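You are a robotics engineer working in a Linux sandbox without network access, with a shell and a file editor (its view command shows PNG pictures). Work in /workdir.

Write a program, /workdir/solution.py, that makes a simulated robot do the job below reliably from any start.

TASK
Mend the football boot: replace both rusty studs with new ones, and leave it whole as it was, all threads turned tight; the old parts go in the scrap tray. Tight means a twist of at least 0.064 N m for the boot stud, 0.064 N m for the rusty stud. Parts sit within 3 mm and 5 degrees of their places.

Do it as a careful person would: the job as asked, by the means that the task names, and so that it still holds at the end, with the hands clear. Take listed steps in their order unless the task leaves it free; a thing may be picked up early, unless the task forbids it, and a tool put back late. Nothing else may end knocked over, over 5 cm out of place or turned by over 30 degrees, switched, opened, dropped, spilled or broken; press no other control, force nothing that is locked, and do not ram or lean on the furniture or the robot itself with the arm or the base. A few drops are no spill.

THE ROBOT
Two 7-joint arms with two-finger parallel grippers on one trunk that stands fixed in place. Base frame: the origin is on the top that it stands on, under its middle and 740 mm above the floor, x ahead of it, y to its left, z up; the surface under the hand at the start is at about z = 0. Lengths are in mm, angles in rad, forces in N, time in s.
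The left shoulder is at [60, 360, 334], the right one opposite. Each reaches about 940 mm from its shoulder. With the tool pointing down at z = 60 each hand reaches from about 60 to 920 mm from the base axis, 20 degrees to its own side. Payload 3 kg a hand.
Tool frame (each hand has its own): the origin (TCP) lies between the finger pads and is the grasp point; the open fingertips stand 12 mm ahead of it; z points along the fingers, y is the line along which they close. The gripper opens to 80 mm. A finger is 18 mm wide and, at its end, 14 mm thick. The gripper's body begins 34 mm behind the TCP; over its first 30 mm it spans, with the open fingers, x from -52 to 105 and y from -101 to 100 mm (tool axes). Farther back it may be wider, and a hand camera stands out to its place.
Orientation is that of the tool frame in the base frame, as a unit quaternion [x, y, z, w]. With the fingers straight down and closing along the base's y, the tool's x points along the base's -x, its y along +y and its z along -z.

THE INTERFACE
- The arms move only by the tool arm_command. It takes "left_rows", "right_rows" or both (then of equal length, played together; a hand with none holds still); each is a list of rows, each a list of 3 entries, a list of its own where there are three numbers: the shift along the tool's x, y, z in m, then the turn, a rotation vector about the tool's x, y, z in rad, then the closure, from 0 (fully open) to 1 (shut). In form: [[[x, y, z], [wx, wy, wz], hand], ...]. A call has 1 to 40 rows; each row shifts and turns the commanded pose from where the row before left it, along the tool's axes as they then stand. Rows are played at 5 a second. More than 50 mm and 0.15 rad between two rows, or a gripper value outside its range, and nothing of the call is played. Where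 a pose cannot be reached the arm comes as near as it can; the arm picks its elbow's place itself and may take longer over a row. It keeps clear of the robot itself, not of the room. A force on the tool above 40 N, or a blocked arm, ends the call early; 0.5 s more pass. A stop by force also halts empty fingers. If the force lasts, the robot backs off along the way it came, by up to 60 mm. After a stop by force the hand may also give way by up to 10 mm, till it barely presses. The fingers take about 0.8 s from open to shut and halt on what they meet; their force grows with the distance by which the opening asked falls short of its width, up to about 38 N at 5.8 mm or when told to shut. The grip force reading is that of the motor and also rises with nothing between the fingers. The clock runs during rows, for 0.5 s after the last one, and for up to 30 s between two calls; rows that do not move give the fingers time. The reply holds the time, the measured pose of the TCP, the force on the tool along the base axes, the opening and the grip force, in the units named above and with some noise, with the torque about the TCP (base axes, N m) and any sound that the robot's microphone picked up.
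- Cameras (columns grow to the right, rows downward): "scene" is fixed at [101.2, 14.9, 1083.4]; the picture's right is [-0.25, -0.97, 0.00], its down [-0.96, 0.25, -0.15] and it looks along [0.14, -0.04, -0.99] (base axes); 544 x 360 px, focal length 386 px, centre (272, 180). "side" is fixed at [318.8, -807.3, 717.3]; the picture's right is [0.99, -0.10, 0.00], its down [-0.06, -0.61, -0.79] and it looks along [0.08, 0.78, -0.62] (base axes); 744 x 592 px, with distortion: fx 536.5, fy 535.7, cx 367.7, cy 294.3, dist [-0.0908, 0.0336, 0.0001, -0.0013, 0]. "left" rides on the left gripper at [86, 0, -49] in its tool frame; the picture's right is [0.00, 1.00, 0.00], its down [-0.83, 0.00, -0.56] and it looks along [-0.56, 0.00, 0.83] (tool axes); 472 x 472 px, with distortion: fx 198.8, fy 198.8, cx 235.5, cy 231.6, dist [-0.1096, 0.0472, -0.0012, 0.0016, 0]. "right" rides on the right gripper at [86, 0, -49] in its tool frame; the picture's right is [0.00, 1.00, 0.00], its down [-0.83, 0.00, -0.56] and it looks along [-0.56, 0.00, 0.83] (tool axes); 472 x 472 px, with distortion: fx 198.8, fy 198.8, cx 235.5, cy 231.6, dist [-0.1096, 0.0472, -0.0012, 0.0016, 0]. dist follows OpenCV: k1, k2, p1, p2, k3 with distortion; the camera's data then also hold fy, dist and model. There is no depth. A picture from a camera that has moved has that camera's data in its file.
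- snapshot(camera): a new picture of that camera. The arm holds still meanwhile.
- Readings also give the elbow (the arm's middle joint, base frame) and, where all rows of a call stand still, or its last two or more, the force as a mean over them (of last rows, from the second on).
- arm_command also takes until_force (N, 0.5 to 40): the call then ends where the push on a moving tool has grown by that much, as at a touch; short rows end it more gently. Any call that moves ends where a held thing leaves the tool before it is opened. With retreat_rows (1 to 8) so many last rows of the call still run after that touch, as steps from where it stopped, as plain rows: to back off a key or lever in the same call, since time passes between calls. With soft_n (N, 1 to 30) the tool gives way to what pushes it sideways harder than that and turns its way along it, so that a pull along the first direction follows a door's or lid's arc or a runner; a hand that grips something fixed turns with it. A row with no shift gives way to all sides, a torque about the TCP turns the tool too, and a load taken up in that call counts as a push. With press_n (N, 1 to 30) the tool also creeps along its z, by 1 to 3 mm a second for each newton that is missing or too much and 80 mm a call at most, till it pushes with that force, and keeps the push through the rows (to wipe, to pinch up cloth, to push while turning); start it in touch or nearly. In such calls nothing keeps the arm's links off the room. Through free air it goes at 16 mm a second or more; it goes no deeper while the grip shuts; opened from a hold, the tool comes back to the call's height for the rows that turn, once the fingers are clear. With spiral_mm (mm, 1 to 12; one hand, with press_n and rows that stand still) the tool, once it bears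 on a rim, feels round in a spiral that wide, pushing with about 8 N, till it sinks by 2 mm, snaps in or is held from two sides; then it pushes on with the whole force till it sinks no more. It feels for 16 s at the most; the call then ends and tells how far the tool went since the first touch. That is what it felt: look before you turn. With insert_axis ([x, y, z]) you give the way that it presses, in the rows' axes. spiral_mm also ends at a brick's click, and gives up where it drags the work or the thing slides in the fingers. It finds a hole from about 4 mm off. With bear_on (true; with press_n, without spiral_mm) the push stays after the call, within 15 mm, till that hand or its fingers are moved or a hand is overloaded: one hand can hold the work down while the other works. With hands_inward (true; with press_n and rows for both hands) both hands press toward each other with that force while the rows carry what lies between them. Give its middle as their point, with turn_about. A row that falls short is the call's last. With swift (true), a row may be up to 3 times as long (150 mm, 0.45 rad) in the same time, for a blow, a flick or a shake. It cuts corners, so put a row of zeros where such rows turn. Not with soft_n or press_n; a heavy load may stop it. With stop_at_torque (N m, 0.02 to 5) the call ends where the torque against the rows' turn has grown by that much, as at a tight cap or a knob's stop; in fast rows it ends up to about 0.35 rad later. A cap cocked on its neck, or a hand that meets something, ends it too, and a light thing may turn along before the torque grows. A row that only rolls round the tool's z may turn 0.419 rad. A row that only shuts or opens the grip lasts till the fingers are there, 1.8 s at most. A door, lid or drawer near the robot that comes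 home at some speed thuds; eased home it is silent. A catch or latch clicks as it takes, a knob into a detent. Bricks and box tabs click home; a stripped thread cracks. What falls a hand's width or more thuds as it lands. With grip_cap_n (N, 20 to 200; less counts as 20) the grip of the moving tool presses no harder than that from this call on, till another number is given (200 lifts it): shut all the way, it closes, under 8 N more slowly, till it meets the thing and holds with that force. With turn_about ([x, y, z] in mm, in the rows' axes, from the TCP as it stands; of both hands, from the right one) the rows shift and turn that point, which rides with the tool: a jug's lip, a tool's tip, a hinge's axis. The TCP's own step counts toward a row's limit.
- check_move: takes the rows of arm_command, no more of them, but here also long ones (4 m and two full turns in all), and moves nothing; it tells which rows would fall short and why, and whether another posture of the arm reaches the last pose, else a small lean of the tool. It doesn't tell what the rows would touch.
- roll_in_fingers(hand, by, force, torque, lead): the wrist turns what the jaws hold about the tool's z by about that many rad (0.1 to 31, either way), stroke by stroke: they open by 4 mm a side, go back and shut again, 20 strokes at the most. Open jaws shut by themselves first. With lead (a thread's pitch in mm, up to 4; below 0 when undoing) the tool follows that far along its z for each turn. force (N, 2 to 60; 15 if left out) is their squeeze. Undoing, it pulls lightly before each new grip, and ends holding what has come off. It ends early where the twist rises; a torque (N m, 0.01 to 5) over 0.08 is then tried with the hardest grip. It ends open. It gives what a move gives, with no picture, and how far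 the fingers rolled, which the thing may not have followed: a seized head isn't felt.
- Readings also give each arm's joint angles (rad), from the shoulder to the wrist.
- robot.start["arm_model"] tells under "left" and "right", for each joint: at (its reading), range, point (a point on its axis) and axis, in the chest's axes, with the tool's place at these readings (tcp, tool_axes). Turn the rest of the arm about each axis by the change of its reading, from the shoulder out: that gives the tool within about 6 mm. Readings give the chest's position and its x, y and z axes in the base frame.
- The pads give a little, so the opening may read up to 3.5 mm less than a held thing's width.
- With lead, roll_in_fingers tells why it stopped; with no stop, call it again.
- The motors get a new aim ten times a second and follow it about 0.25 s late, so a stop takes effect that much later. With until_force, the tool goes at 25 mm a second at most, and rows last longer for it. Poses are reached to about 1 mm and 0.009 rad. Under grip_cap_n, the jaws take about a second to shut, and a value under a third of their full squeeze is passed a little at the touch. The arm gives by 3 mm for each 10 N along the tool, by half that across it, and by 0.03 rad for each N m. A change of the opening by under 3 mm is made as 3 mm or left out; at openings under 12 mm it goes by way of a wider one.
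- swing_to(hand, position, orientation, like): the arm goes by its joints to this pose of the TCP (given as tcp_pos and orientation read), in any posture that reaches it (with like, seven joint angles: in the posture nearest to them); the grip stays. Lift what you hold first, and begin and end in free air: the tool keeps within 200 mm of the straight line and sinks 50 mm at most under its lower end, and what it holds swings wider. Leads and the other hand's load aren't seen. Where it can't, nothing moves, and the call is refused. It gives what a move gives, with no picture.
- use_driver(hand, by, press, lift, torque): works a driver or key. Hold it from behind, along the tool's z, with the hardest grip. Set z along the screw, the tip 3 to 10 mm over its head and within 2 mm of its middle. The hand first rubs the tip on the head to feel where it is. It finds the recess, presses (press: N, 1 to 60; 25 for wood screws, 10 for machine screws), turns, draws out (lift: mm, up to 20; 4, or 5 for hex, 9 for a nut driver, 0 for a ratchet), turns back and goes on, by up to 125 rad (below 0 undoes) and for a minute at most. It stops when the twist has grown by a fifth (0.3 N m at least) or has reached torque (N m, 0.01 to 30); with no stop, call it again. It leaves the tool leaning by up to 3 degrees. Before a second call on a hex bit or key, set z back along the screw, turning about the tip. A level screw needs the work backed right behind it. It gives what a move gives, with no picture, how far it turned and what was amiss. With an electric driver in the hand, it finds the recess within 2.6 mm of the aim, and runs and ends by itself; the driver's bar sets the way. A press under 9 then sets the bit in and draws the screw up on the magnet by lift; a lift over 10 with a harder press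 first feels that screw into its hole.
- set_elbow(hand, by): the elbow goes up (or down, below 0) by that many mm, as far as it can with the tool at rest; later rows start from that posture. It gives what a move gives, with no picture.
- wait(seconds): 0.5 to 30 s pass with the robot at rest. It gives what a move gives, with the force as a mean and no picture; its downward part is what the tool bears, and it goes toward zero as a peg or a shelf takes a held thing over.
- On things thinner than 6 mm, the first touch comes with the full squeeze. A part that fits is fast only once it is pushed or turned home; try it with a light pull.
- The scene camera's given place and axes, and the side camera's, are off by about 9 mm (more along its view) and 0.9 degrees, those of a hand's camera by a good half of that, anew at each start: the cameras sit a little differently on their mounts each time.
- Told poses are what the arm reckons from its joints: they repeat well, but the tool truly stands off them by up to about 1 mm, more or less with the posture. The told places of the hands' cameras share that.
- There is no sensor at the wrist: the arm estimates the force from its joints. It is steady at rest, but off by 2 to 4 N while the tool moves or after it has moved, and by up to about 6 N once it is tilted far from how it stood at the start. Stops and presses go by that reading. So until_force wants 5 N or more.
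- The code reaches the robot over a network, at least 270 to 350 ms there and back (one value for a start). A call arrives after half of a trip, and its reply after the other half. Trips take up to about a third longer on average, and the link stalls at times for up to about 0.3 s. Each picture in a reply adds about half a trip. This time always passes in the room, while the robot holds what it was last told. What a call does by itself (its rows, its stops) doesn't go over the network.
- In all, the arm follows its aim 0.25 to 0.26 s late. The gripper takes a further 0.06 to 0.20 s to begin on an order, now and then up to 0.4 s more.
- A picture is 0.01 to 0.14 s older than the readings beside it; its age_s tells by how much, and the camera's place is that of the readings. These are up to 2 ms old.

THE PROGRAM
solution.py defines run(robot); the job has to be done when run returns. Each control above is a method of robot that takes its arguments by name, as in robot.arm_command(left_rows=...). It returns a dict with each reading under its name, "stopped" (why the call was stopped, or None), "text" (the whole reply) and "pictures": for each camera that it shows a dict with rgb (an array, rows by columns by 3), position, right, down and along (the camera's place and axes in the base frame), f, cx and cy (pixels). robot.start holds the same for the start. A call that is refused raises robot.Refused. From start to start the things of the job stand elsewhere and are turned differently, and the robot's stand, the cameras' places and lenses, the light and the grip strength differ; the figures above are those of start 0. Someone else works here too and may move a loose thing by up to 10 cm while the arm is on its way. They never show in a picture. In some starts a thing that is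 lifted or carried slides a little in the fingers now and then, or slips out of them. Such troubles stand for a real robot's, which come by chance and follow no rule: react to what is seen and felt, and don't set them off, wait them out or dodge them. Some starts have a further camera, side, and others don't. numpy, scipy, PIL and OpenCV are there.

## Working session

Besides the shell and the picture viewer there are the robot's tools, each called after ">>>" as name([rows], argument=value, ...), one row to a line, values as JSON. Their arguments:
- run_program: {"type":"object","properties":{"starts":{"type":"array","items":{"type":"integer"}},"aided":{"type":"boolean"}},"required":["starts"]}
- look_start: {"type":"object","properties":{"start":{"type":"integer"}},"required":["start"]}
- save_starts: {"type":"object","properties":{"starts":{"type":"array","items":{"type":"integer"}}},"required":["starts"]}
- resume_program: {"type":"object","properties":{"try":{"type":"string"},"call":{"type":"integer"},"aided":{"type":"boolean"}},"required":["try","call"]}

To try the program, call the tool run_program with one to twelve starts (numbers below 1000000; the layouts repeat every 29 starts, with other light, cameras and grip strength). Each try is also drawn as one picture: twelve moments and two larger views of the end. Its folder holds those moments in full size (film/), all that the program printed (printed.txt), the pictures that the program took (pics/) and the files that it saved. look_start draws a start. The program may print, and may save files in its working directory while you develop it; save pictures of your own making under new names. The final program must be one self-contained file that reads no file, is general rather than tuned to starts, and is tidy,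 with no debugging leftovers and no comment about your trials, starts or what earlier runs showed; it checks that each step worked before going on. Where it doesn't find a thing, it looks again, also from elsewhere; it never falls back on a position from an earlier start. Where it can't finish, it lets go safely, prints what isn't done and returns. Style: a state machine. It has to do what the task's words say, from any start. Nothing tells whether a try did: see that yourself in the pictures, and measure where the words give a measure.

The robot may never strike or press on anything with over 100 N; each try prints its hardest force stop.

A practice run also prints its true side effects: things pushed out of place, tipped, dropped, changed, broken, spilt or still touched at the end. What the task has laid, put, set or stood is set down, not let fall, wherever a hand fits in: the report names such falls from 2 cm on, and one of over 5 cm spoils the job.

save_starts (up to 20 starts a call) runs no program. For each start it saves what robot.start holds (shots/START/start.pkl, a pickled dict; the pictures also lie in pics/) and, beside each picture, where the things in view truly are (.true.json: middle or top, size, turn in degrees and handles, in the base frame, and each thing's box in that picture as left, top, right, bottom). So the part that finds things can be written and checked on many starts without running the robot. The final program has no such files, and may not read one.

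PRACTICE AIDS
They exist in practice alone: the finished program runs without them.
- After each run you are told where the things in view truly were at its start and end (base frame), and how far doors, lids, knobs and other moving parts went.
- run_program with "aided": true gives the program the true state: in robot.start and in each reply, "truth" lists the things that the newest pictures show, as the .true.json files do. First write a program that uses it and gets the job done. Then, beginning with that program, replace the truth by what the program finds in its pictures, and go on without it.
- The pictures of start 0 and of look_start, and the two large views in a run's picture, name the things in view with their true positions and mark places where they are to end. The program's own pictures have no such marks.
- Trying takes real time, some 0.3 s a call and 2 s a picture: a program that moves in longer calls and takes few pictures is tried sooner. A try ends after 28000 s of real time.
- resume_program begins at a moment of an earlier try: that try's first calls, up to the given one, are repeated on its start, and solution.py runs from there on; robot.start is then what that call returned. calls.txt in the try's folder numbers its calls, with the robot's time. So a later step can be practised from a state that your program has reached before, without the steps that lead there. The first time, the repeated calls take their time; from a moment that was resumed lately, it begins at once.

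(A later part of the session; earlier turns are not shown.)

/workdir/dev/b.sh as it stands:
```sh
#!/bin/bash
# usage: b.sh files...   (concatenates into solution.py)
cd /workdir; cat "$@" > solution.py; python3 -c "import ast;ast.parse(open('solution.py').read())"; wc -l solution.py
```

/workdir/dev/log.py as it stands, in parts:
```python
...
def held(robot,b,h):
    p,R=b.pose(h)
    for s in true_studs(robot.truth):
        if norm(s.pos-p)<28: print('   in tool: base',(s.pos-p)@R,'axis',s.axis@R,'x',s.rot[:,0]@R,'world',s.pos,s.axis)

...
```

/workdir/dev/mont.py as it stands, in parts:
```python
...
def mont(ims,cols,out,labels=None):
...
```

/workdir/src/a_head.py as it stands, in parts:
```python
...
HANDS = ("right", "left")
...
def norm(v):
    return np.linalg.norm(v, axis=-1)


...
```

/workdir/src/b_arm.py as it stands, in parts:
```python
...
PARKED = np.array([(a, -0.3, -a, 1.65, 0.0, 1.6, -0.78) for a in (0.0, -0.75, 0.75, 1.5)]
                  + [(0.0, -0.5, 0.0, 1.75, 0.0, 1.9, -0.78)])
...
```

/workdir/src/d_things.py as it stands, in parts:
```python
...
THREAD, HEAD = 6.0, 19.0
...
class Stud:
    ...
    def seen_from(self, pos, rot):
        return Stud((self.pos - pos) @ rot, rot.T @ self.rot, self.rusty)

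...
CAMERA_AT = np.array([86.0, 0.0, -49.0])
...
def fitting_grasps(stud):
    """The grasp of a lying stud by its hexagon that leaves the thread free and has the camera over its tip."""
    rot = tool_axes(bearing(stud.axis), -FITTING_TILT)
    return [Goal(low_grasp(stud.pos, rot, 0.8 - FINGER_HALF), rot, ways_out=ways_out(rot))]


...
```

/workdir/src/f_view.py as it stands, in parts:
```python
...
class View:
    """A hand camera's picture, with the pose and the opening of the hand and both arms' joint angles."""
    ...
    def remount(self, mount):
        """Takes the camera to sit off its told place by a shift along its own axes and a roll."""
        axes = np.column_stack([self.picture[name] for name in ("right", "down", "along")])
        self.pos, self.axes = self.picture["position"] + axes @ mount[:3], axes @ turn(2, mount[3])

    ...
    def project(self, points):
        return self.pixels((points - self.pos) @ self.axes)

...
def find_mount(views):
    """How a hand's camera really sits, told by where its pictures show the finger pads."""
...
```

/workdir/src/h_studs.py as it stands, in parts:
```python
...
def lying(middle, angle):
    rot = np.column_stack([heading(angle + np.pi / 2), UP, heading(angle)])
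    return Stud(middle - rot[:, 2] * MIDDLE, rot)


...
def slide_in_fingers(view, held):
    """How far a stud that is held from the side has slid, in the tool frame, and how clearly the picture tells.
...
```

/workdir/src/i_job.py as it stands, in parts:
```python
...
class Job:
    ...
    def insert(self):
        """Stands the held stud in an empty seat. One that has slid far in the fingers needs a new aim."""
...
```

View /workdir/runs/048_start116/film.png

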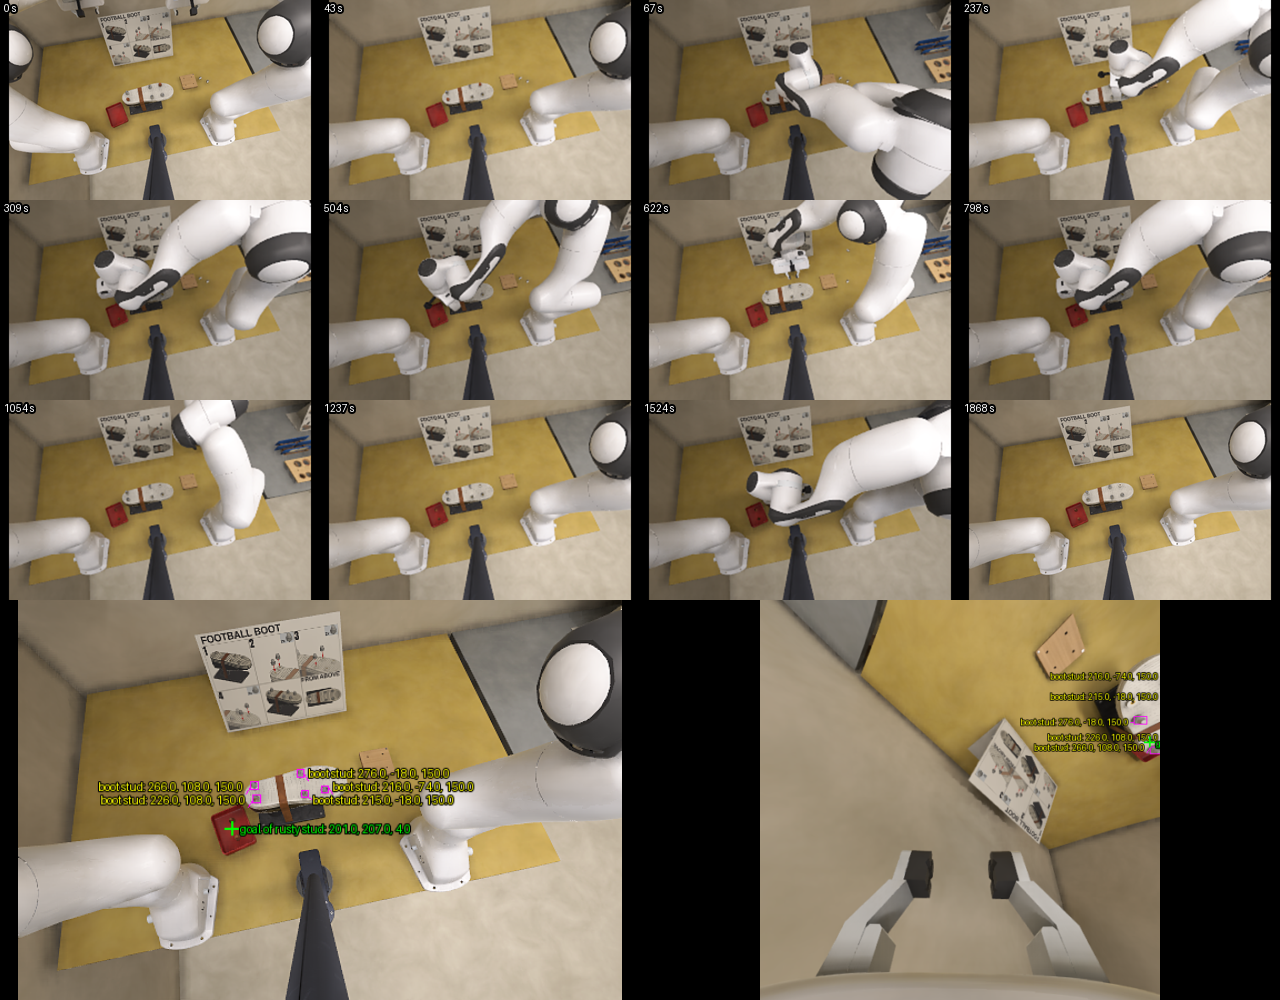

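View /workdir/runs/048_start118/film.png

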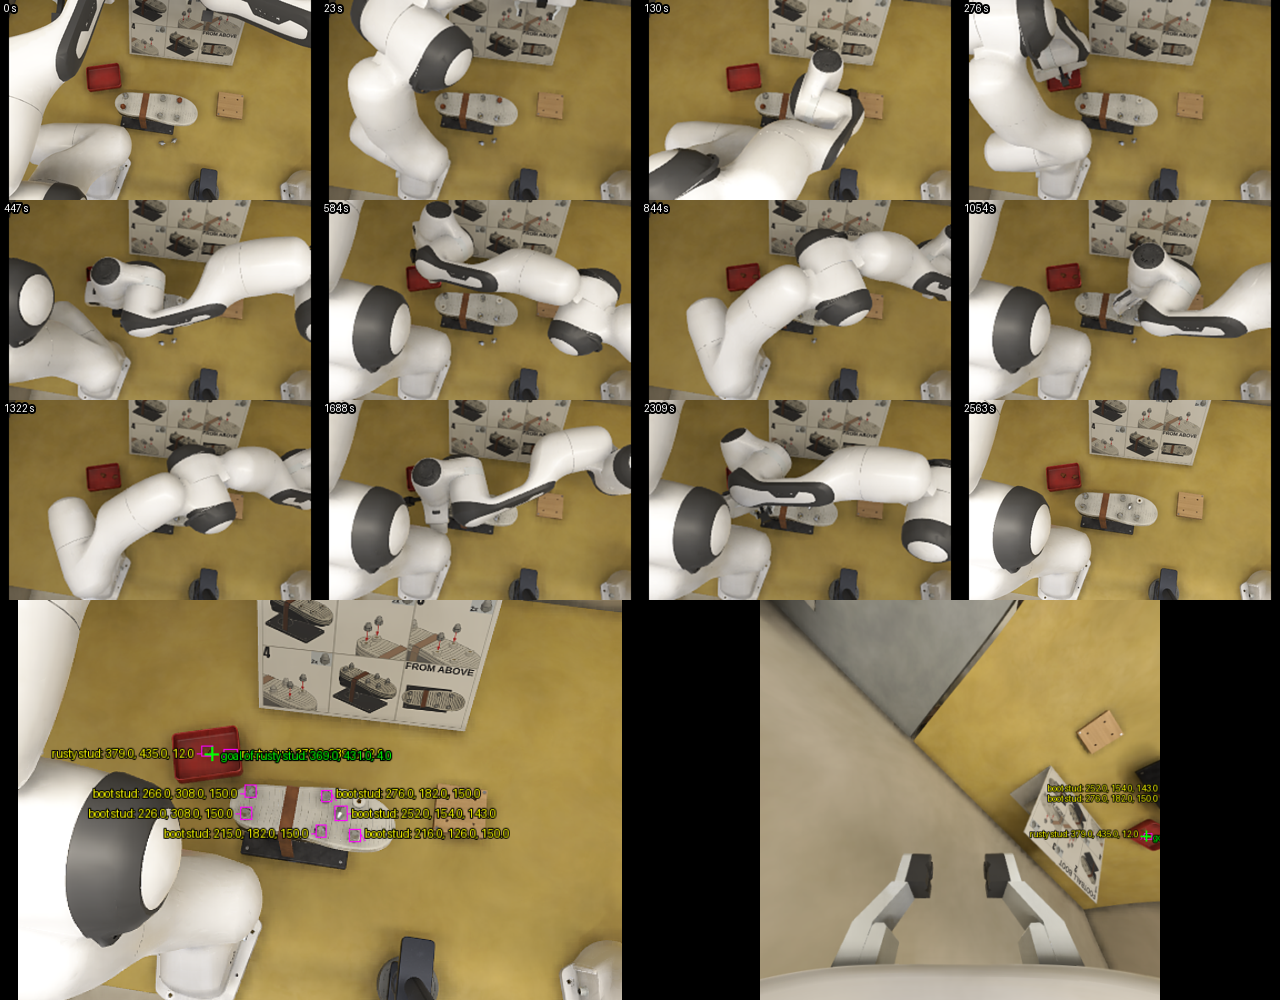

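```bash
cd /workdir && awk '{printf "%s:%s:%s ", $1,$2,substr($4,1,5)} END{print ""}' runs/048_start116/calls.txt | fold -w 220 | head -30; ls runs/048_start116/pics | grep png | tr '\n' ' '
```

```text
1:2.5:swing 2:4.3:swing 3:4.6:snaps 4:6.7:swing 5:7.1:snaps 6:9.7:swing 7:10.2:snaps 8:13.2:swing 9:15.7:swing 10:16.0:snaps 11:18.1:swing 12:18.5:snaps 13:21.2:swing 14:21.5:snaps 15:43.1:swing 16:44.8:arm_c 17:46.9:swi
ng 18:48.9:swing 19:49.2:check 20:52.4:arm_c 21:54.8:arm_c 22:55.2:snaps 23:59.5:arm_c 24:59.9:snaps 25:62.5:arm_c 26:66.9:arm_c 27:131.0:roll_ 28:132.3:arm_c 29:205.5:roll_ 30:206.6:arm_c 31:236.6:roll_ 32:237.8:arm_c 3
3:240.6:arm_c 34:245.8:arm_c 35:253.1:arm_c 36:255.7:swing 37:257.6:swing 38:259.4:swing 39:261.8:swing 40:264.5:swing 41:264.8:check 42:269.5:arm_c 43:269.9:snaps 44:275.1:arm_c 45:279.3:arm_c 46:281.1:arm_c 47:282.6:ar
m_c 48:290.7:arm_c 49:302.6:swing 50:305.4:swing 51:309.3:swing 52:309.7:check 53:312.1:arm_c 54:314.6:arm_c 55:315.0:snaps 56:319.5:arm_c 57:319.8:snaps 58:322.6:arm_c 59:326.7:arm_c 60:399.7:roll_ 61:400.8:arm_c 62:473
.1:roll_ 63:474.2:arm_c 64:504.0:roll_ 65:505.1:arm_c 66:507.9:arm_c 67:511.0:arm_c 68:515.7:arm_c 69:518.4:swing 70:521.5:swing 71:524.0:swing 72:526.4:swing 73:526.8:check 74:531.9:arm_c 75:532.3:snaps 76:537.5:arm_c 7
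7:542.1:arm_c 78:544.0:arm_c 79:545.4:arm_c 80:553.8:arm_c 81:556.2:swing 82:557.4:arm_c 83:560.0:swing 84:563.3:swing 85:566.2:swing 86:566.5:check 87:569.0:arm_c 88:569.3:snaps 89:571.4:arm_c 90:574.0:swing 91:575.9:sw
ing 92:577.5:arm_c 93:579.6:swing 94:581.9:swing 95:582.2:check 96:585.3:arm_c 97:585.7:snaps 98:589.5:arm_c 99:590.7:arm_c 100:595.5:arm_c 101:597.2:swing 102:598.8:swing 103:600.2:arm_c 104:603.8:swing 105:606.6:swing 
106:609.2:swing 107:611.1:swing 108:611.4:check 109:615.3:arm_c 110:615.6:snaps 111:619.2:arm_c 112:622.5:swing 113:622.9:check 114:627.8:arm_c 115:628.2:snaps 116:633.8:arm_c 117:636.2:swing 118:636.5:snaps 119:639.2:sw
ing 120:641.1:swing 121:643.4:arm_c 122:645.9:swing 123:648.2:swing 124:648.5:check 125:654.1:arm_c 126:654.5:snaps 127:658.6:arm_c 128:660.1:arm_c 129:667.3:arm_c 130:670.3:swing 131:672.7:swing 132:673.0:check 133:676.
3:arm_c 134:676.6:snaps 135:679.1:arm_c 136:683.4:arm_c 137:685.0:arm_c 138:690.0:arm_c 139:691.6:arm_c 140:696.5:arm_c 141:708.7:swing 142:711.5:swing 143:713.1:arm_c 144:715.2:swing 145:717.1:swing 146:717.5:check 147:
720.0:arm_c 148:723.8:arm_c 149:755.7:roll_ 150:756.8:arm_c 151:759.4:arm_c 152:763.7:arm_c 153:768.6:arm_c 154:771.6:swing 155:772.0:check 156:775.1:arm_c 157:777.3:arm_c 158:781.0:arm_c 159:782.7:arm_c 160:788.0:arm_c 
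161:789.5:arm_c 162:794.5:arm_c 163:797.8:swing 164:798.2:check 165:800.5:arm_c 166:804.4:arm_c 167:866.7:roll_ 168:867.7:arm_c 169:868.7:arm_c 170:946.3:roll_ 171:947.3:arm_c 172:948.5:arm_c 173:959.9:roll_ 174:960.9:ar
m_c 175:962.0:arm_c 176:992.5:roll_ 177:993.6:arm_c 178:994.6:arm_c 179:998.3:arm_c 180:1000.5:arm_c 181:1003.0:arm_c 182:1004.5:arm_c 183:1008.5:swing 184:1008.8:snaps 185:1011.0:swing 186:1011.4:snaps 187:1014.1:swing 
188:1014.5:snaps 189:1017.6:swing 190:1019.2:arm_c 191:1021.6:swing 192:1022.1:snaps 193:1024.2:swing 194:1024.6:snaps 195:1027.4:swing 196:1027.8:snaps 197:1032.8:swing 198:1034.4:arm_c 199:1037.0:swing 200:1037.4:check
 201:1038.8:arm_c 202:1039.2:snaps 203:1041.0:arm_c 204:1043.4:swing 205:1046.4:swing 206:1046.9:check 207:1049.9:arm_c 208:1050.2:snaps 209:1054.3:arm_c 210:1057.1:swing 211:1060.3:swing 212:1061.5:swing 213:1061.8:chec
k 214:1063.4:arm_c 215:1063.8:snaps 216:1065.6:arm_c 217:1067.3:swing 218:1070.3:swing 219:1070.6:check 220:1073.9:arm_c 221:1074.3:snaps 222:1078.4:arm_c 223:1079.7:arm_c 224:1084.6:arm_c 225:1087.4:swing 226:1088.8:arm
_c 227:1092.1:swing 228:1095.2:swing 229:1096.7:arm_c 230:1098.9:swing 231:1101.1:swing 232:1101.4:snaps 233:1105.1:swing 234:1108.0:swing 235:1109.6:arm_c 236:1112.4:swing 237:1115.2:swing 238:1115.5:check 239:1117.9:ar
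m_c 240:1118.2:snaps 241:1120.5:arm_c 242:1123.9:swing 243:1124.2:check 244:1127.3:arm_c 245:1127.6:snaps 246:1131.1:arm_c 247:1132.8:arm_c 248:1135.0:swing 249:1135.4:snaps 250:1137.5:swing 251:1137.8:snaps 252:1140.6:s
wing 253:1141.0:snaps 254:1144.0:swing 255:1146.2:arm_c 256:1148.6:swing 257:1149.0:snaps 258:1151.1:swing 259:1151.5:snaps 260:1154.2:swing 261:1154.7:snaps 262:1159.6:swing 263:1161.4:arm_c 264:1164.0:swing 265:1165.9:
swing 266:1166.3:check 267:1170.3:arm_c 268:1170.7:snaps 269:1174.5:arm_c 270:1177.3:swing 271:1177.7:check 272:1180.9:arm_c 273:1181.3:snaps 274:1185.5:arm_c 275:1187.8:swing 276:1188.1:snaps 277:1190.0:arm_c 278:1192.6
:swing 279:1193.0:snaps 280:1196.0:swing 281:1196.4:snaps 282:1198.9:swing 283:1199.3:snaps 284:1202.2:swing 285:1202.6:snaps 286:1205.1:swing 287:1207.5:swing 288:1207.9:snaps 289:1211.0:swing 290:1211.4:snaps 291:1213.
8:swing 292:1214.2:snaps 293:1217.3:swing 294:1217.7:snaps 295:1220.1:arm_c 296:1224.6:swing 297:1225.0:check 298:1227.4:arm_c 299:1227.8:snaps 300:1230.7:arm_c 301:1234.5:swing 302:1236.7:swing 303:1238.3:arm_c 304:1240
.9:swing 305:1243.5:swing 306:1243.8:check 307:1247.1:arm_c 308:1247.4:snaps 309:1250.9:arm_c 310:1253.8:swing 311:1254.1:check 312:1258.1:arm_c 313:1258.5:snaps 314:1263.0:arm_c 315:1266.0:swing 316:1266.5:snaps 317:126
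9.3:swing 318:1269.6:snaps 319:1274.7:swing 320:1277.3:swing 321:1280.4:swing 322:1282.3:swing 323:1284.8:swing 324:1285.2:check 325:1289.1:arm_c 326:1289.4:snaps 327:1295.0:arm_c 328:1298.0:swing 329:1299.8:swing 330:13
02.5:swing 331:1305.0:swing 332:1306.8:swing 333:1307.2:snaps 334:1310.4:swing 335:1310.7:check 336:1313.0:arm_c 337:1313.4:snaps 338:1316.4:arm_c 339:1319.0:swing 340:1319.4:check 341:1322.7:arm_c 342:1323.0:snaps 343:1
326.5:arm_c 344:1328.0:arm_c 345:1331.4:swing 346:1331.7:snaps 347:1333.8:swing 348:1334.2:snaps 349:1336.9:swing 350:1337.2:snaps 351:1340.3:swing 352:1341.9:arm_c 353:1345.1:swing 354:1345.4:snaps 355:1347.5:swing 356:
1347.8:snaps 357:1350.8:swing 358:1351.1:snaps 359:1353.5:arm_c 360:1358.7:swing 361:1359.0:check 362:1361.6:arm_c 363:1361.9:snaps 364:1364.8:arm_c 365:1368.0:swing 366:1370.4:swing 367:1371.9:arm_c 368:1374.5:swing 369
:1376.5:swing 370:1377.0:check 371:1381.0:arm_c 372:1381.3:snaps 373:1384.8:arm_c 374:1386.4:swing 375:1388.6:swing 376:1389.0:check 377:1393.1:arm_c 378:1393.4:snaps 379:1397.9:arm_c 380:1399.4:swing 381:1401.1:swing 38
2:1401.5:snaps 383:1403.4:swing 384:1405.3:swing 385:1405.6:snaps 386:1409.0:swing 387:1410.6:swing 388:1411.0:check 389:1413.3:arm_c 390:1413.6:snaps 391:1416.5:arm_c 392:1419.7:swing 393:1422.2:swing 394:1424.6:swing 3
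95:1426.4:swing 396:1428.3:swing 397:1428.7:check 398:1432.5:arm_c 399:1432.9:snaps 400:1437.6:arm_c 401:1440.7:swing 402:1442.4:swing 403:1445.0:swing 404:1447.0:swing 405:1449.6:swing 406:1450.0:check 407:1453.0:arm_c 
000_left.png 000_right.png 000_scene.png 000_side.png 003_right.png 006_right.png 008_right.png 012_left.png 014_left.png 017_left.png 028_right.png 030_right.png 056_right.png 070_right.png 072_right.png 095_right.png 109_right.png 118_left.png 132_right.png 138_right.png 141_right.png 149_left.png 158_left.png 214_right.png 216_right.png 218_right.png 222_left.png 224_left.png 226_left.png 232_right.png 238_right.png 246_right.png 252_right.png 263_left.png 272_right.png 277_right.png 281_right.png 283_right.png 285_right.png 289_left.png 291_left.png 293_left.png 300_right.png 306_right.png 309_right.png 312_right.png 314_right.png 316_right.png 318_right.png 321_left.png 323_left.png 325_left.png 327_left.png 332_left.png 342_right.png 347_right.png 350_right.png 352_right.png 360_left.png 368_right.png 372_right.png 377_right.png 381_right.png 383_right.png 385_right.png 389_left.png 391_left.png 393_left.png 398_left.png 408_right.png 414_right.png 418_right.png 421_right.png 426_right.png 435_left.png 445_right.png 450_right.png 452_right.png 454_right.png 456_right.png 460_left.png 462_left.png 464_left.png 466_left.png 471_left.png 480_right.png 487_right.png 491_right.png 494_right.png 500_left.png 506_right.png 510_right.png 515_right.png 519_right.png 521_right.png 523_right.png 528_left.png 530_left.png 532_left.png 537_left.png 546_right.png 552_right.png 556_right.png 559_right.png 564_right.png 568_right.png 577_left.png 586_right.png 591_right.png 593_right.png 595_right.png 597_right.png 601_left.png 603_left.png 605_left.png 607_left.png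 612_left.png 622_right.png 628_right.png 632_right.png 635_right.png 642_left.png 648_right.png 652_right.png 657_right.png 
```

```bash
cd /workdir && cat dev/log.py dev/drun.py dev/res.sh; ls dev; ls runs/048_start118/pics | grep png | tr '\n' ' '; cat runs/048_start118/pics/$(ls runs/048_start118/pics | grep json | sed -n 20p)
```

```text
# ======== dev logging
import pickle, time
np.set_printoptions(precision=2, suppress=True, linewidth=200)
def log(*a):
    with open('log.txt','a') as f: print(*a,file=f)
class Logged:
    def __init__(s, robot):
        s.r=robot; s.start=robot.start; s.Refused=robot.Refused; s.n=0; s.last=robot.start; s.truth=robot.start.get('truth'); s.quiet=True
    def __getattr__(s, name):
        def f(**k):
            s.n+=1
            try: r=getattr(s.r,name)(**k)
            except s.Refused as e:
                log(f'[{s.n}] {name} REFUSED',str(e)[:200]); raise
            if name=='snapshot':
                s.truth=r.get('truth')
                pickle.dump({**{a:b for a,b in s.last.items() if a!='arm_model'},**r},open(f's{s.n:03d}.pkl','wb'))
                log(f'[{s.n}] snap',k['camera']); return r
            if name=='check_move':
                if 'every row' not in r['text']: log(f'[{s.n}] check',r['text'][:200])
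                return r
            s.last=r
            h=k.get('hand') or ('left' if 'left_rows' in k else 'right')
            extra=[l for l in r['text'].split('\n') if l.strip() and not l.startswith(('left_','chest','right_','left j','right j','time'))]
            opt={a:b for a,b in k.items() if a not in('hand','left_rows','right_rows','position','orientation','like')}
            n=len(k.get(h+'_rows',[])) or ''
            dq='dq %.2f'%np.abs(np.array(k['like'])-r[h+'_joint angles']).max() if 'like' in k else ''
            log(f'[{s.n}] t{r["time"]:.0f} {name[:5]} {h[0]} {n} {opt or ""} ->',r[h+'_tcp_pos'],'w',r[h+'_width'],'F',r[h+'_force'],dq,*extra,*(['q',np.array(r[h+'_joint angles'])] if dq else []))
            return r
        return f
def true_studs(truth):
    out=[]
    for t in truth:
        if 'stud' in t['name']:
            R=turn(2,np.radians(t['yaw']))@turn(0,np.radians(t['tilt']))
            out.append(Stud(np.array(t['centre'],float)-R[:,2]*6.5,R,t['name']=='rusty stud'))
    return out
def show(robot,near,rad=40):
    print('   truth',[(t['name'][:5],t['centre'],t['yaw'],t['tilt'],t['foot_top_z']) for t in robot.truth if 'stud' in t['name'] and norm(np.array(t['centre'])-near)<rad])
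def held(robot,b,h):
    p,R=b.pose(h)
    for s in true_studs(robot.truth):
        if norm(s.pos-p)<28: print('   in tool: base',(s.pos-p)@R,'axis',s.axis@R,'x',s.rot[:,0]@R,'world',s.pos,s.axis)

import io,base64
class _P(pickle.Pickler):
    def persistent_id(s,o): return o.__name__ if isinstance(o,type) and o.__name__ in ('Place','Stud','Seat','Prism') else None
class _U(pickle.Unpickler):
    def persistent_load(s,n): return globals()[n]
def dump_job(job,state):
    f=io.BytesIO(); _P(f).dump(({k:v for k,v in job.__dict__.items() if k not in('robot','body') and not callable(v)},{k:getattr(job.body,k) for k in('opening','way_back','rolled')},state)); return f.getvalue()
def load_job(job,data):
    a,b,state=_U(io.BytesIO(data)).load(); job.__dict__.update(a); job.body.__dict__.update(b); return getattr(job,state)
RESUME=None; STATES=90

# ======== dev run
import traceback
def tstuds(robot): return true_studs(robot.truth or [])
def near_true(robot,p):
    S=tstuds(robot)
    return min(S,key=lambda s:norm(s.middle-p)) if S else None
def run(robot):
    robot=Logged(robot); job=Job(robot); state=job.survey; n=0
    g=globals(); fl=g['fit_loose']
    def fit2(view,middle,floor):
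        s,m=fl(view,middle,floor); t=near_true(robot,s.middle)
        log('  fit %.2f'%m,s.middle.round(),'ax',s.axis.round(1),'rusty' if s.rusty else '','' if t is None else 'err %s tool %s ang %.0f'%((s.middle-t.middle).round(1),((s.middle-t.middle)@view.pose[1]).round(1),np.degrees(np.arccos(min(1,abs(s.axis@t.axis))))))
        return s,m
    g['fit_loose']=fit2
    gn=job.body.go_near
    def gn2(A,short=0):
        h,goal=gn(A,short); a=[a for a in A if a.goal is goal and a.room.hand==h][0]
        log('  near',h[0],'#%d/%d c%.1f'%([x is a for x in A].index(True),len(A),a.cost),goal.pos.round(),'y%.0f t%.0f o%.0f n%d'%(np.degrees(bearing(goal.rot[:,0])),np.degrees(np.arcsin(goal.rot[2,0])),goal.opening,len(a.path)))
        return h,goal
    job.body.go_near=gn2
    lo=job.lower
    def lo2(h,goal,w):
        if robot.truth is not None:
            job.look(h); t=near_true(robot,job.body.pose(h)[0]); t=(t or job.held).seen_from(*job.body.pose(h))
            log('  before lowering: held mid',job.held.middle.round(1),job.held.axis.round(2),'true',t.middle.round(1),t.axis.round(2),'w',job.body.width(h))
        return lo(h,goal,w)
    job.lower=lo2
    bo=job.body.back_out
    def bo2(h):
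        had=len(job.body.way_back[h])>1; bo(h)
        if had and job.held is not None and h==job.hand and robot.truth:
            job.look(h); t=near_true(robot,job.body.pose(h)[0]); t=(t or job.held).seen_from(*job.body.pose(h))
            log('  held mid',job.held.middle.round(1),job.held.axis.round(2),'true',t.middle.round(1),t.axis.round(2),'w',job.body.width(h))
    job.body.back_out=bo2
    troubles=0
    if RESUME: state=load_job(job,base64.b64decode(RESUME))
    while state and n<STATES and troubles<12:
        if state.__name__!='choose': open('j%03d.pkl'%robot.n,'wb').write(dump_job(job,state.__name__))
        n+=1; log('##',state.__name__,'call',robot.n,'t%.0f'%job.body.readings['time'])
        try:
            was=state.__name__; state=state()
            if was in('survey',): log('  seats',[(s.stud,s.pos.round(1).tolist()) for s in job.seats if s.stud!='good'],'spots',[s.round().tolist() for s in job.spots[False][:4]],job.mounts)
            if was in('unscrew','tighten'): log('  seat',job.seat.stud,job.seat.pos.round(1),'turned %.1f'%job.seat.turned,'boot',job.boot.pos.round(1),round(np.degrees(job.boot.yaw),1))
            if was in('check','search'): log('  scrap',[p.round() for p in job.scrap],'spots',{k:[s.round().tolist() for s in v[:5]] for k,v in job.spots.items()})
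        except (Trouble,robot.Refused) as e:
            log('TROUBLE',e); print('TROUBLE',was,robot.n,e); state=job.recover; troubles+=1
        except Exception:
            traceback.print_exc(); return
    if n==STATES<90: return
    try: job.leave()
    except Trouble as e: print('leave',e)
    print('undone',job.undone(),'states',n)
#!/bin/bash
# res.sh jobfile states : dev build that resumes from a saved job state
cd /workdir; echo "RESUME='$(base64 -w0 $1)'; STATES=${2:-90}" > tmp/resume.py
dev/b.sh src/[a-y]_*.py dev/log.py tmp/resume.py dev/drun.py
L.sh
S.sh
b.sh
base.py
drun.py
e1.py
e10.py
e11.py
e12.py
e13.py
e14.py
e15.py
e2.py
e3.py
e4.py
e5.py
e6.py
e7.py
e8.py
e9.py
env.py
kin.py
l0.py
layouts.py
log.py
mont.py
p1.py
p2.py
p3.py
p4.py
p5.py
p6.py
p7.py
rebuild.py
rect.py
res.sh
res2.sh
sub.py
truth.py
util.py
000_left.png 000_right.png 000_scene.png 000_side.png 004_right.png 006_right.png 009_right.png 013_left.png 015_left.png 018_left.png 029_left.png 031_left.png 052_left.png 068_right.png 071_right.png 111_right.png 125_right.png 134_right.png 143_right.png 152_right.png 173_right.png 182_left.png 189_right.png 196_left.png 206_left.png 212_left.png 221_left.png 291_right.png 298_right.png 306_right.png 317_right.png 327_right.png 336_right.png 344_right.png 362_right.png 370_left.png 389_left.png 397_right.png 407_left.png 415_right.png 424_right.png 431_right.png 491_right.png 494_right.png 497_right.png 501_left.png 504_left.png 507_left.png 510_right.png 512_right.png 516_right.png 520_right.png 525_left.png 528_left.png 531_left.png 534_left.png 541_right.png 551_left.png 559_right.png 562_right.png 564_right.png 568_right.png 576_left.png 582_left.png 586_left.png 592_right.png 594_right.png 596_right.png 600_left.png 603_left.png 606_left.png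 613_right.png 622_left.png 630_right.png 634_right.png 637_right.png 644_left.png 651_right.png 654_right.png 659_right.png 664_right.png 670_left.png 673_left.png 676_left.png 679_left.png 686_right.png 695_left.png 703_right.png 708_right.png 710_right.png 717_left.png 723_left.png 728_right.png 730_right.png 732_right.png 736_left.png 739_left.png 742_left.png 749_right.png 758_left.png 767_right.png 770_right.png 772_right.png 779_left.png 787_left.png 793_right.png 795_right.png 799_right.png 803_right.png 809_left.png 812_left.png 815_left.png 818_left.png 826_right.png 835_left.png 843_right.png 848_right.png 851_right.png 858_left.png 866_right.png 874_left.png 880_left.png {"position": [46.2, 184.1, 77.7], "right": [0.1581, 0.9874, 0.0015], "down": [0.7828, -0.1262, 0.6093], "along": [0.6018, -0.0953, -0.793], "f": 198.8, "cx": 235.5, "cy": 231.6, "fy": 198.8, "dist": [-0.1096, 0.0472, -0.0012, 0.0016, 0], "model": "radial", "age_s": 0.029}
```

```bash
cd /workdir && cp solution.py tmp/final_v1.py && cat dev/mont.py | head -30 && cat > solution.py <<'EOF'
def run(robot):
    print(robot.start["text"][:900])
    r = robot.snapshot(camera="scene")
    print([(t['name'], t['centre'], t.get('tilt')) for t in r.get('truth', []) if 'stud' in t['name']])
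EOF
awk '{printf "%s:%s:%s ", $1,$2,substr($4,1,5)} END{print ""}' runs/048_start118/calls.txt | fold -w 220 | sed -n 7,24p
```

```text
import sys,cv2,numpy as np,pickle
def mont(ims,cols,out,labels=None):
    h=max(i.shape[0] for i in ims); w=max(i.shape[1] for i in ims)
    rows=(len(ims)+cols-1)//cols
    M=np.zeros((rows*h,cols*w,3),np.uint8)
    for k,i in enumerate(ims):
        if i.ndim==2: i=cv2.cvtColor(i,cv2.COLOR_GRAY2BGR)
        y,x=k//cols*h,k%cols*w
        M[y:y+i.shape[0],x:x+i.shape[1]]=i
        if labels: cv2.putText(M,str(labels[k]),(x+3,y+14),0,0.45,(0,0,255),1)
    cv2.imwrite(out,M)
if __name__=='__main__':
    fs=sys.argv[3:]
    mont([cv2.imread(f) for f in fs],int(sys.argv[2]),sys.argv[1],[f.split('/')[-1][:-4] for f in fs])
rm_c 92:572.9:arm_c 93:574.9:arm_c 94:576.3:arm_c 95:584.2:arm_c 96:588.7:arm_c 97:594.1:swing 98:596.7:swing 99:599.1:swing 100:600.4:swing 101:600.7:check 102:604.0:arm_c 103:604.3:snaps 104:608.1:arm_c 105:639.4:arm_c
 106:644.0:swing 107:646.1:swing 108:648.8:swing 109:649.1:check 110:656.8:arm_c 111:657.1:snaps 112:665.6:arm_c 113:671.5:arm_c 114:676.0:swing 115:678.2:swing 116:681.1:swing 117:681.4:check 118:685.3:arm_c 119:685.6:s
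naps 120:690.0:arm_c 121:721.4:arm_c 122:725.9:swing 123:727.6:swing 124:729.6:swing 125:729.9:check 126:737.7:arm_c 127:738.1:snaps 128:742.3:arm_c 129:743.7:arm_c 130:752.6:arm_c 131:753.8:arm_c 132:754.8:arm_c 133:760
.0:swing 134:762.5:swing 135:764.5:swing 136:764.9:check 137:768.9:arm_c 138:770.9:arm_c 139:775.3:arm_c 140:776.9:arm_c 141:778.1:arm_c 142:783.1:arm_c 143:785.5:arm_c 144:787.6:swing 145:788.0:check 146:789.4:arm_c 147
:789.7:snaps 148:791.6:arm_c 149:794.4:swing 150:795.6:arm_c 151:798.4:swing 152:801.1:swing 153:801.5:check 154:804.5:arm_c 155:804.9:snaps 156:808.9:arm_c 157:811.6:swing 158:813.6:swing 159:816.1:swing 160:816.5:check
 161:818.1:arm_c 162:818.4:snaps 163:820.3:arm_c 164:823.1:swing 165:825.9:swing 166:828.6:swing 167:828.9:check 168:832.2:arm_c 169:832.5:snaps 170:836.7:arm_c 171:838.2:arm_c 172:843.0:arm_c 173:844.1:arm_c 174:845.5:s
wing 175:849.6:swing 176:850.0:check 177:852.4:arm_c 178:852.8:snaps 179:855.4:arm_c 180:856.9:swing 181:858.0:swing 182:858.4:check 183:861.4:arm_c 184:861.8:snaps 185:864.0:arm_c 186:869.0:arm_c 187:870.6:arm_c 188:875
.9:arm_c 189:877.5:swing 190:878.5:swing 191:878.9:check 192:881.9:arm_c 193:882.2:snaps 194:884.5:arm_c 195:886.8:arm_c 196:888.2:arm_c 197:892.7:arm_c 198:899.6:swing 199:901.4:swing 200:902.6:arm_c 201:905.2:swing 202
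:907.7:swing 203:908.1:check 204:910.5:arm_c 205:914.4:arm_c 206:916.0:arm_c 207:919.8:arm_c 208:926.8:swing 209:927.1:check 210:929.4:arm_c 211:933.4:arm_c 212:935.1:arm_c 213:938.8:arm_c 214:944.6:check 215:946.8:arm_c
 216:950.9:arm_c 217:952.3:arm_c 218:956.2:arm_c 219:957.4:arm_c 220:963.1:check 221:965.4:arm_c 222:969.5:arm_c 223:971.2:arm_c 224:975.0:arm_c 225:981.3:swing 226:981.6:check 227:984.1:arm_c 228:988.1:arm_c 229:989.5:a
rm_c 230:993.4:arm_c 231:999.8:swing 232:1000.2:check 233:1002.4:arm_c 234:1006.5:arm_c 235:1007.9:arm_c 236:1011.8:arm_c 237:1013.0:arm_c 238:1019.3:swing 239:1019.7:check 240:1022.1:arm_c 241:1026.2:arm_c 242:1028.0:ar
m_c 243:1031.8:arm_c 244:1037.2:check 245:1039.4:arm_c 246:1043.4:arm_c 247:1044.9:arm_c 248:1045.9:arm_c 249:1049.2:roll_ 250:1050.6:arm_c 251:1054.0:arm_c 252:1055.1:arm_c 253:1057.3:arm_c 254:1069.5:arm_c 255:1072.5:s
wing 256:1074.2:swing 257:1074.5:check 258:1081.2:arm_c 259:1081.5:snaps 260:1089.4:arm_c 261:1092.3:arm_c 262:1094.8:swing 263:1099.5:swing 264:1099.9:check 265:1102.9:arm_c 266:1103.3:snaps 267:1106.7:arm_c 268:1117.8:
arm_c 269:1122.7:swing 270:1125.0:swing 271:1125.4:check 272:1132.0:arm_c 273:1132.4:snaps 274:1136.6:arm_c 275:1138.0:arm_c 276:1140.4:arm_c 277:1141.7:arm_c 278:1148.5:arm_c 279:1152.5:arm_c 280:1155.3:swing 281:1160.0
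:swing 282:1160.3:check 283:1163.5:arm_c 284:1163.9:snaps 285:1167.5:arm_c 286:1186.3:arm_c 287:1189.5:swing 288:1190.8:swing 289:1194.8:swing 290:1196.2:swing 291:1196.5:check 292:1202.1:arm_c 293:1202.5:snaps 294:1209.
2:arm_c 295:1210.2:arm_c 296:1214.1:arm_c 297:1216.5:swing 298:1219.2:swing 299:1222.7:swing 300:1223.1:check 301:1226.1:arm_c 302:1226.4:snaps 303:1229.8:arm_c 304:1240.3:arm_c 305:1243.7:swing 306:1247.7:swing 307:1248
.0:check 308:1254.9:arm_c 309:1255.2:snaps 310:1259.3:arm_c 311:1260.8:arm_c 312:1262.3:arm_c 313:1270.3:arm_c 314:1274.3:swing 315:1279.2:swing 316:1279.5:check 317:1281.8:arm_c 318:1284.0:arm_c 319:1288.0:arm_c 320:128
9.4:arm_c 321:1290.7:arm_c 322:1294.7:arm_c 323:1296.9:arm_c 324:1300.4:swing 325:1300.8:check 326:1302.4:arm_c 327:1302.8:snaps 328:1304.8:arm_c 329:1309.4:swing 330:1311.0:arm_c 331:1313.0:swing 332:1315.1:swing 333:13
```

>>> resume_program(try="runs/048_start116", call=225, aided=true)

```text
start 116: the program ran to its end; ended at 1088 s after 1 calls; force stops 0; side effects: none; picture: runs/049_start116/film.png
truly, at the start (base frame, mm): boot stud middle [266.0, 108.0, 150.0], turned -90.0 degrees; boot stud middle [307.0, -391.0, 8.0], turned -118.0 degrees; boot stud middle [276.0, -18.0, 150.0], turned -90.0 degrees; boot stud middle [215.0, -18.0, 150.0], turned -90.0 degrees; boot stud middle [339.0, -352.0, 8.0], turned -144.0 degrees; boot stud middle [216.0, -74.0, 150.0], turned -90.0 degrees; rusty stud middle [226.0, 108.0, 150.0], turned -90.0 degrees; rusty stud middle [276.0, -74.0, 150.0], turned -90.0 degrees; scrap top [200.0, 206.0, 4.0], turned -167.0 degrees; leaflet middle [651.0, -12.0, 133.0], turned -90.0 degrees
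truly, at the end (base frame, mm): boot stud middle [266.0, 108.0, 150.0], turned -90.0 degrees; boot stud middle [226.0, 108.0, 150.0], turned -46.0 degrees; boot stud middle [276.0, -18.0, 150.0], turned -90.0 degrees; boot stud middle [215.0, -18.0, 150.0], turned -90.0 degrees; boot stud middle [628.0, -194.0, 11.0], turned -82.0 degrees; boot stud middle [216.0, -74.0, 150.0], turned -90.0 degrees; rusty stud middle [230.0, 210.0, 17.0], turned -150.0 degrees; rusty stud middle [174.0, 198.0, 17.0], turned 60.0 degrees; scrap top [201.0, 207.0, 4.0], turned -167.0 degrees; leaflet middle [651.0, -12.0, 133.0], turned -90.0 degrees
time: 1087.4
left_tcp_pos: [528.6, 358.4, 638.8]
left_orientation: [0.379, 0.92, 0.037, 0.09]
left_force: [-0.3, -0.6, 1.1]
left_torque: [0.24, -0.14, 0.25]
left_width: 79.7
left_grasp_force: 0.1
left_joint angles: [0.016, -0.3, -0.009, 1.649, -0.005, 1.597, -0.777]
left_elbow: [44.9, 360.8, 660.1]
right_tcp_pos: [554.8, -357.9, 131.3]
right_orientation: [0.719, 0.69, 0.08, 0.02]
right_force: [-0.8, -1.1, -1.5]
right_torque: [0.11, -0.11, 0.01]
right_width: 0.0
right_grasp_force: 31.4
right_joint angles: [0.89, 0.271, -0.826, 2.47, 0.696, 0.421, 1.077]
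right_elbow: [194.1, -291.1, 624.2]
chest position: [-0.1, -0.1, 333.9]
chest axes: [[1.0, -0.0004, 0.0002], [0.0004, 1.0, 0.0], [-0.0002, 0.0, 1.0]]
head pan, tilt: [-0.183, 1.192]
stopped (right hand): the held thing left the tool; the commanded pose is now the measured one
[('boot stud', [266.0, 108.0, 150.0], 0), ('boot stud', [226.0, 108.0, 150.0], 0), ('boot stud', [276.0, -18.0, 150.0], 0), ('boot stud', [215.0, -18.0, 150.0], 0), ('boot stud', [628.0, -194.0, 11.0], 90), ('boot stud', [216.0, -74.0, 150.0], 0), ('rusty stud', [230.0, 210.0, 17.0], 0), ('rusty stud', [174.0, 198.0, 17.0], 0)]
```

```bash
cd /workdir && P=runs/048_start118/pics; python3 dev/mont.py tmp/m.png 3 $P/196_left.png $P/206_left.png $P/212_left.png $P/221_left.png $P/513_right.png 2>/dev/null; python3 dev/mont.py tmp/m.png 3 $P/196_left.png $P/206_left.png $P/212_left.png $P/221_left.png $P/494_right.png $P/504_left.png; for n in 196_left 206_left 212_left 221_left; do cut -c1-150 $P/$n.json; echo; done
```

```text
{"position": [471.3, -188.7, 67.7], "right": [0.9493, -0.3144, -0.0012], "down": [-0.2167, -0.6572, 0.7218], "along": [-0.2277, -0.685, -0.6921], "f":

{"position": [302.6, 98.8, 276.5], "right": [0.7103, 0.7039, 0.0001], "down": [0.5071, -0.5117, -0.6937], "along": [-0.4882, 0.4928, -0.7203], "f": 19

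{"position": [295.9, 106.4, 276.9], "right": [0.7104, 0.7038, 0.0005], "down": [0.5067, -0.5109, -0.6944], "along": [-0.4886, 0.4935, -0.7196], "f": 1

{"position": [295.4, 106.7, 277.0], "right": [0.7104, 0.7038, 0.0002], "down": [0.5059, -0.5104, -0.6954], "along": [-0.4892, 0.4942, -0.7186], "f": 1
```

View /workdir/tmp/m.png

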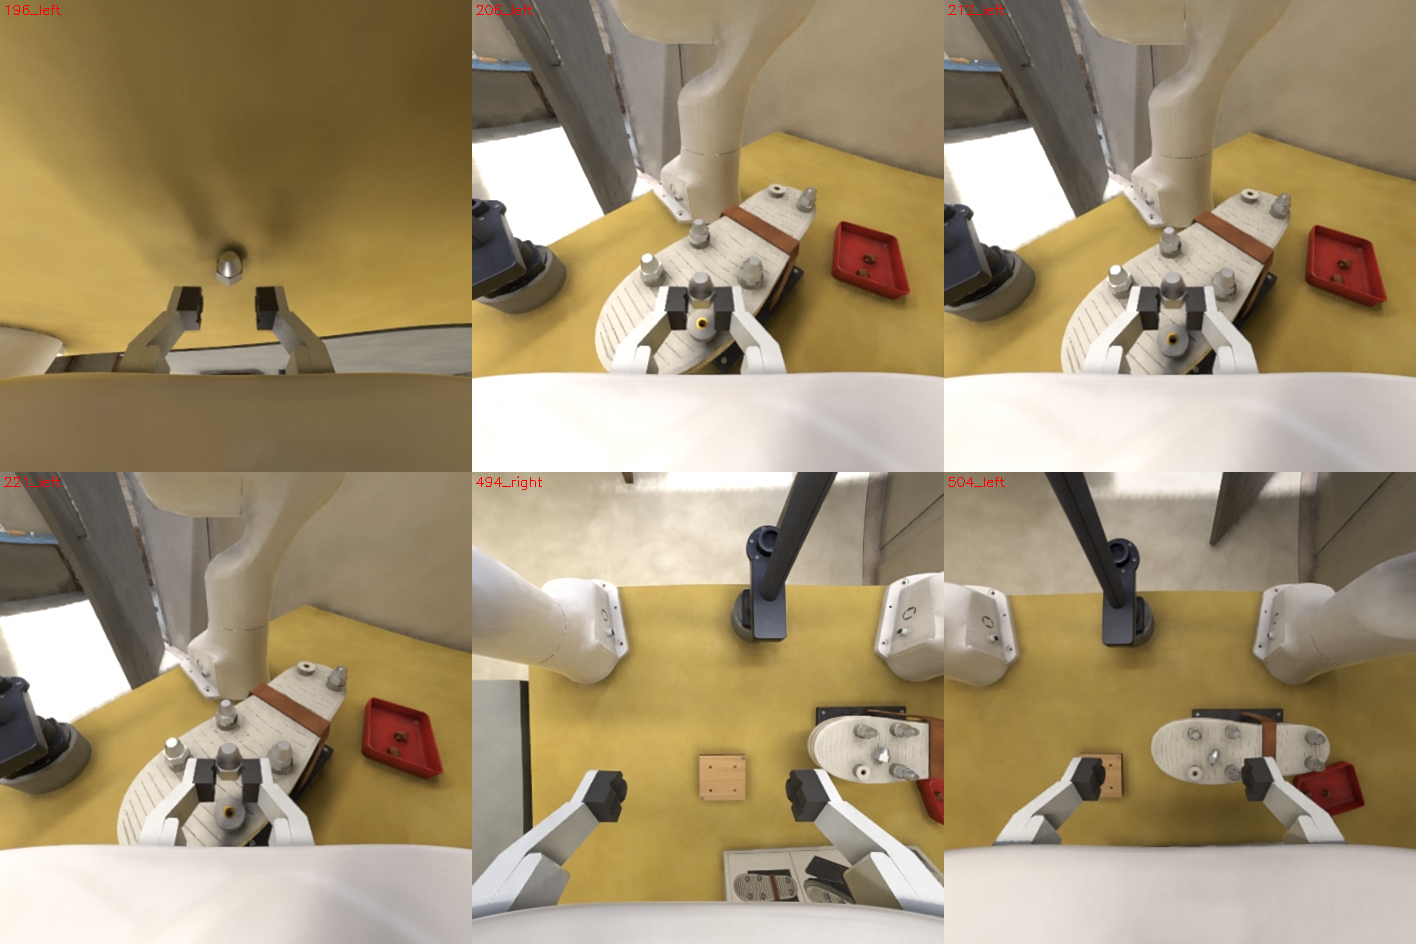

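```bash
cd /workdir && cat > dev/q1.py <<'EOF'
import sys,json,glob,os
import numpy as np,cv2
exec(open('/workdir/tmp/final_v1.py').read() if len(sys.argv)<2 or True else '')
CAM=np.array([[0,1,0],[-0.83,0,-0.56],[-0.56,0,0.83]],float); CAM=CAM/np.linalg.norm(CAM,axis=1)[:,None]
def load(f,width):
    j=json.load(open(f[:-4]+'.json')); pic={k:(np.array(v) if isinstance(v,list) else v) for k,v in j.items()}
    pic['rgb']=cv2.imread(f)[...,::-1]
    A=np.column_stack([pic[k] for k in('right','down','along')])
    R=Rotation.from_matrix(A@CAM).as_matrix()
    hand='left' if 'left' in os.path.basename(f) else 'right'
    return View(pic,hand,(pic['position']-R@CAMERA_AT,R),width,{h:PARKED[0] for h in HANDS})
def mounts(run):
    out={}
    for h in HANDS:
        fs=sorted(glob.glob(f'{run}/pics/*_{h}.png'))[1:4]
        out[h]=find_mount([load(f,79.9) for f in fs])[0]
    return out
EOF
cat > tmp/t1.py <<'EOF'
exec(open('/workdir/dev/q1.py').read())
sys.path.insert(0,'/workdir/dev'); from mont import mont
np.set_printoptions(precision=2,suppress=True)
ims=[];labs=[]
st=lying(np.array([0,0,8.]),0); g=fitting_grasps(st)[0]; held=st.seen_from(g.pos,g.rot); print(held.pos,held.axis)
for run in sorted(glob.glob('runs/048_start*')):
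    M=mounts(run)
    for f in sorted(glob.glob(run+'/pics/*_*t.png'))[8:]:
        v=load(f,16.5); p,R=v.pose
        if abs(R[2,2]+0.208)<0.05 and R[2,0]>0.9 and 160<p[2]<230:
            v.remount(M[v.hand]); s,c=slide_in_fingers(v,held)
            print(f,p.round(1),s.round(1),round(c,2))
            im=v.picture['rgb'][250:350,186:286,::-1]; im=cv2.resize(im,None,fx=3,fy=3,interpolation=cv2.INTER_CUBIC)
            for pt,col in((held.pos+HEAD*held.axis,(0,255,0)),(held.pos+HEAD*held.axis+s,(0,0,255))):
                u=(v.project(p+R@pt)-[186,250]+.5)*3; cv2.circle(im,(int(u[0]),int(u[1])),2,col,-1)
            ims.append(im); labs.append(run[-3:]+' '+os.path.basename(f)[:5]+' %.1f %.2f'%(norm(s),c))
mont(ims,6,'tmp/m.png',labs)
EOF
OMP_NUM_THREADS=1 python3 tmp/t1.py
```

```text
[-8.2   0.    8.81] [ 0.98  0.   -0.21]
runs/048_start116/pics/158_left.png [280.3 -80.2 182.6] [0.1 0.5 0.5] 0.84
runs/048_start117/pics/175_left.png [229.  -28.3 182.9] [-0.1  0.2 -0.2] 0.75
runs/048_start117/pics/272_left.png [230.4 -30.2 182.9] [-0.8  0.  -3.9] 0.26
runs/048_start118/pics/206_left.png [281.5 120.1 182.2] [ -2.3  -1.8 -10.8] 0.4
runs/048_start118/pics/212_left.png [274.8 127.8 182.6] [ -2.4  -1.8 -11.2] 0.33
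runs/048_start118/pics/221_left.png [274.2 128.1 182.7] [ -2.4  -1.8 -11.2] 0.31
runs/048_start118/pics/424_right.png [283.  128.8 184.1] [1.5 0.2 7.1] 0.75
runs/048_start118/pics/431_right.png [287.5 119.2 183.4] [1.5 0.2 7.1] 0.79
runs/048_start119/pics/157_right.png [ 282.8 -172.8  184.4] [0.1 0.  0.5] 0.81
runs/048_start119/pics/265_right.png [ 282.3 -171.8  182.9] [0.5 0.5 2.4] 0.46
runs/048_start120/pics/121_left.png [280.   19.3 183.7] [-0.1  0.  -0.2] 0.65
runs/048_start120/pics/237_left.png [280.5  18.7 182.8] [ 0.5 -0.2  2.4] 0.36
runs/048_start121/pics/153_right.png [283.2 -76.9 184.1] [0.1 0.2 0.2] 0.85
runs/048_start121/pics/302_left.png [279.1 -79.8 184.1] [-0.1  0.  -0.2] 0.82
runs/048_start122/pics/148_left.png [229.3 -80.7 184. ] [0.1 0.2 0.5] 0.83
runs/048_start122/pics/332_right.png [233.  -78.6 182.2] [0.6 0.  2.9] 0.78
runs/048_start123/pics/201_right.png [284.2 -72.5 182.9] [0.3 0.2 1.2] 0.81
runs/048_start123/pics/294_right.png [283.5 -72.1 183. ] [0.8 0.2 3.9] 0.39
runs/048_start125/pics/159_left.png [279.7 -80.5 181.8] [-0.1  0.  -0.2] 0.84
runs/048_start125/pics/281_right.png [282.2 -74.2 182.5] [-0.1  0.2 -0.2] 0.77
runs/048_start128/pics/190_left.png [ 282.3 -178.   183.7] [-0.1 -0.2 -0.5] 0.83
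runs/048_start128/pics/307_left.png [ 281.3 -177.4  182.5] [-0.1 -0.2 -0.5] 0.85
runs/048_start129/pics/180_left.png [279.1 -79.6 184. ] [-0.2  0.2 -0.7] 0.8
runs/048_start129/pics/342_left.png [279.8 -80.1 184.7] [1.4 0.5 6.6] 0.63
runs/048_start129/pics/347_left.png [281.9 -86.1 183.3] [1.4 0.5 6.6] 0.61
runs/048_start132/pics/211_right.png [ 278.7 -112.6  183.4] [0.1 0.5 0.2] 0.6
runs/048_start132/pics/353_right.png [ 280.4 -111.3  182.9] [0.1 0.2 0.2] 0.53
```

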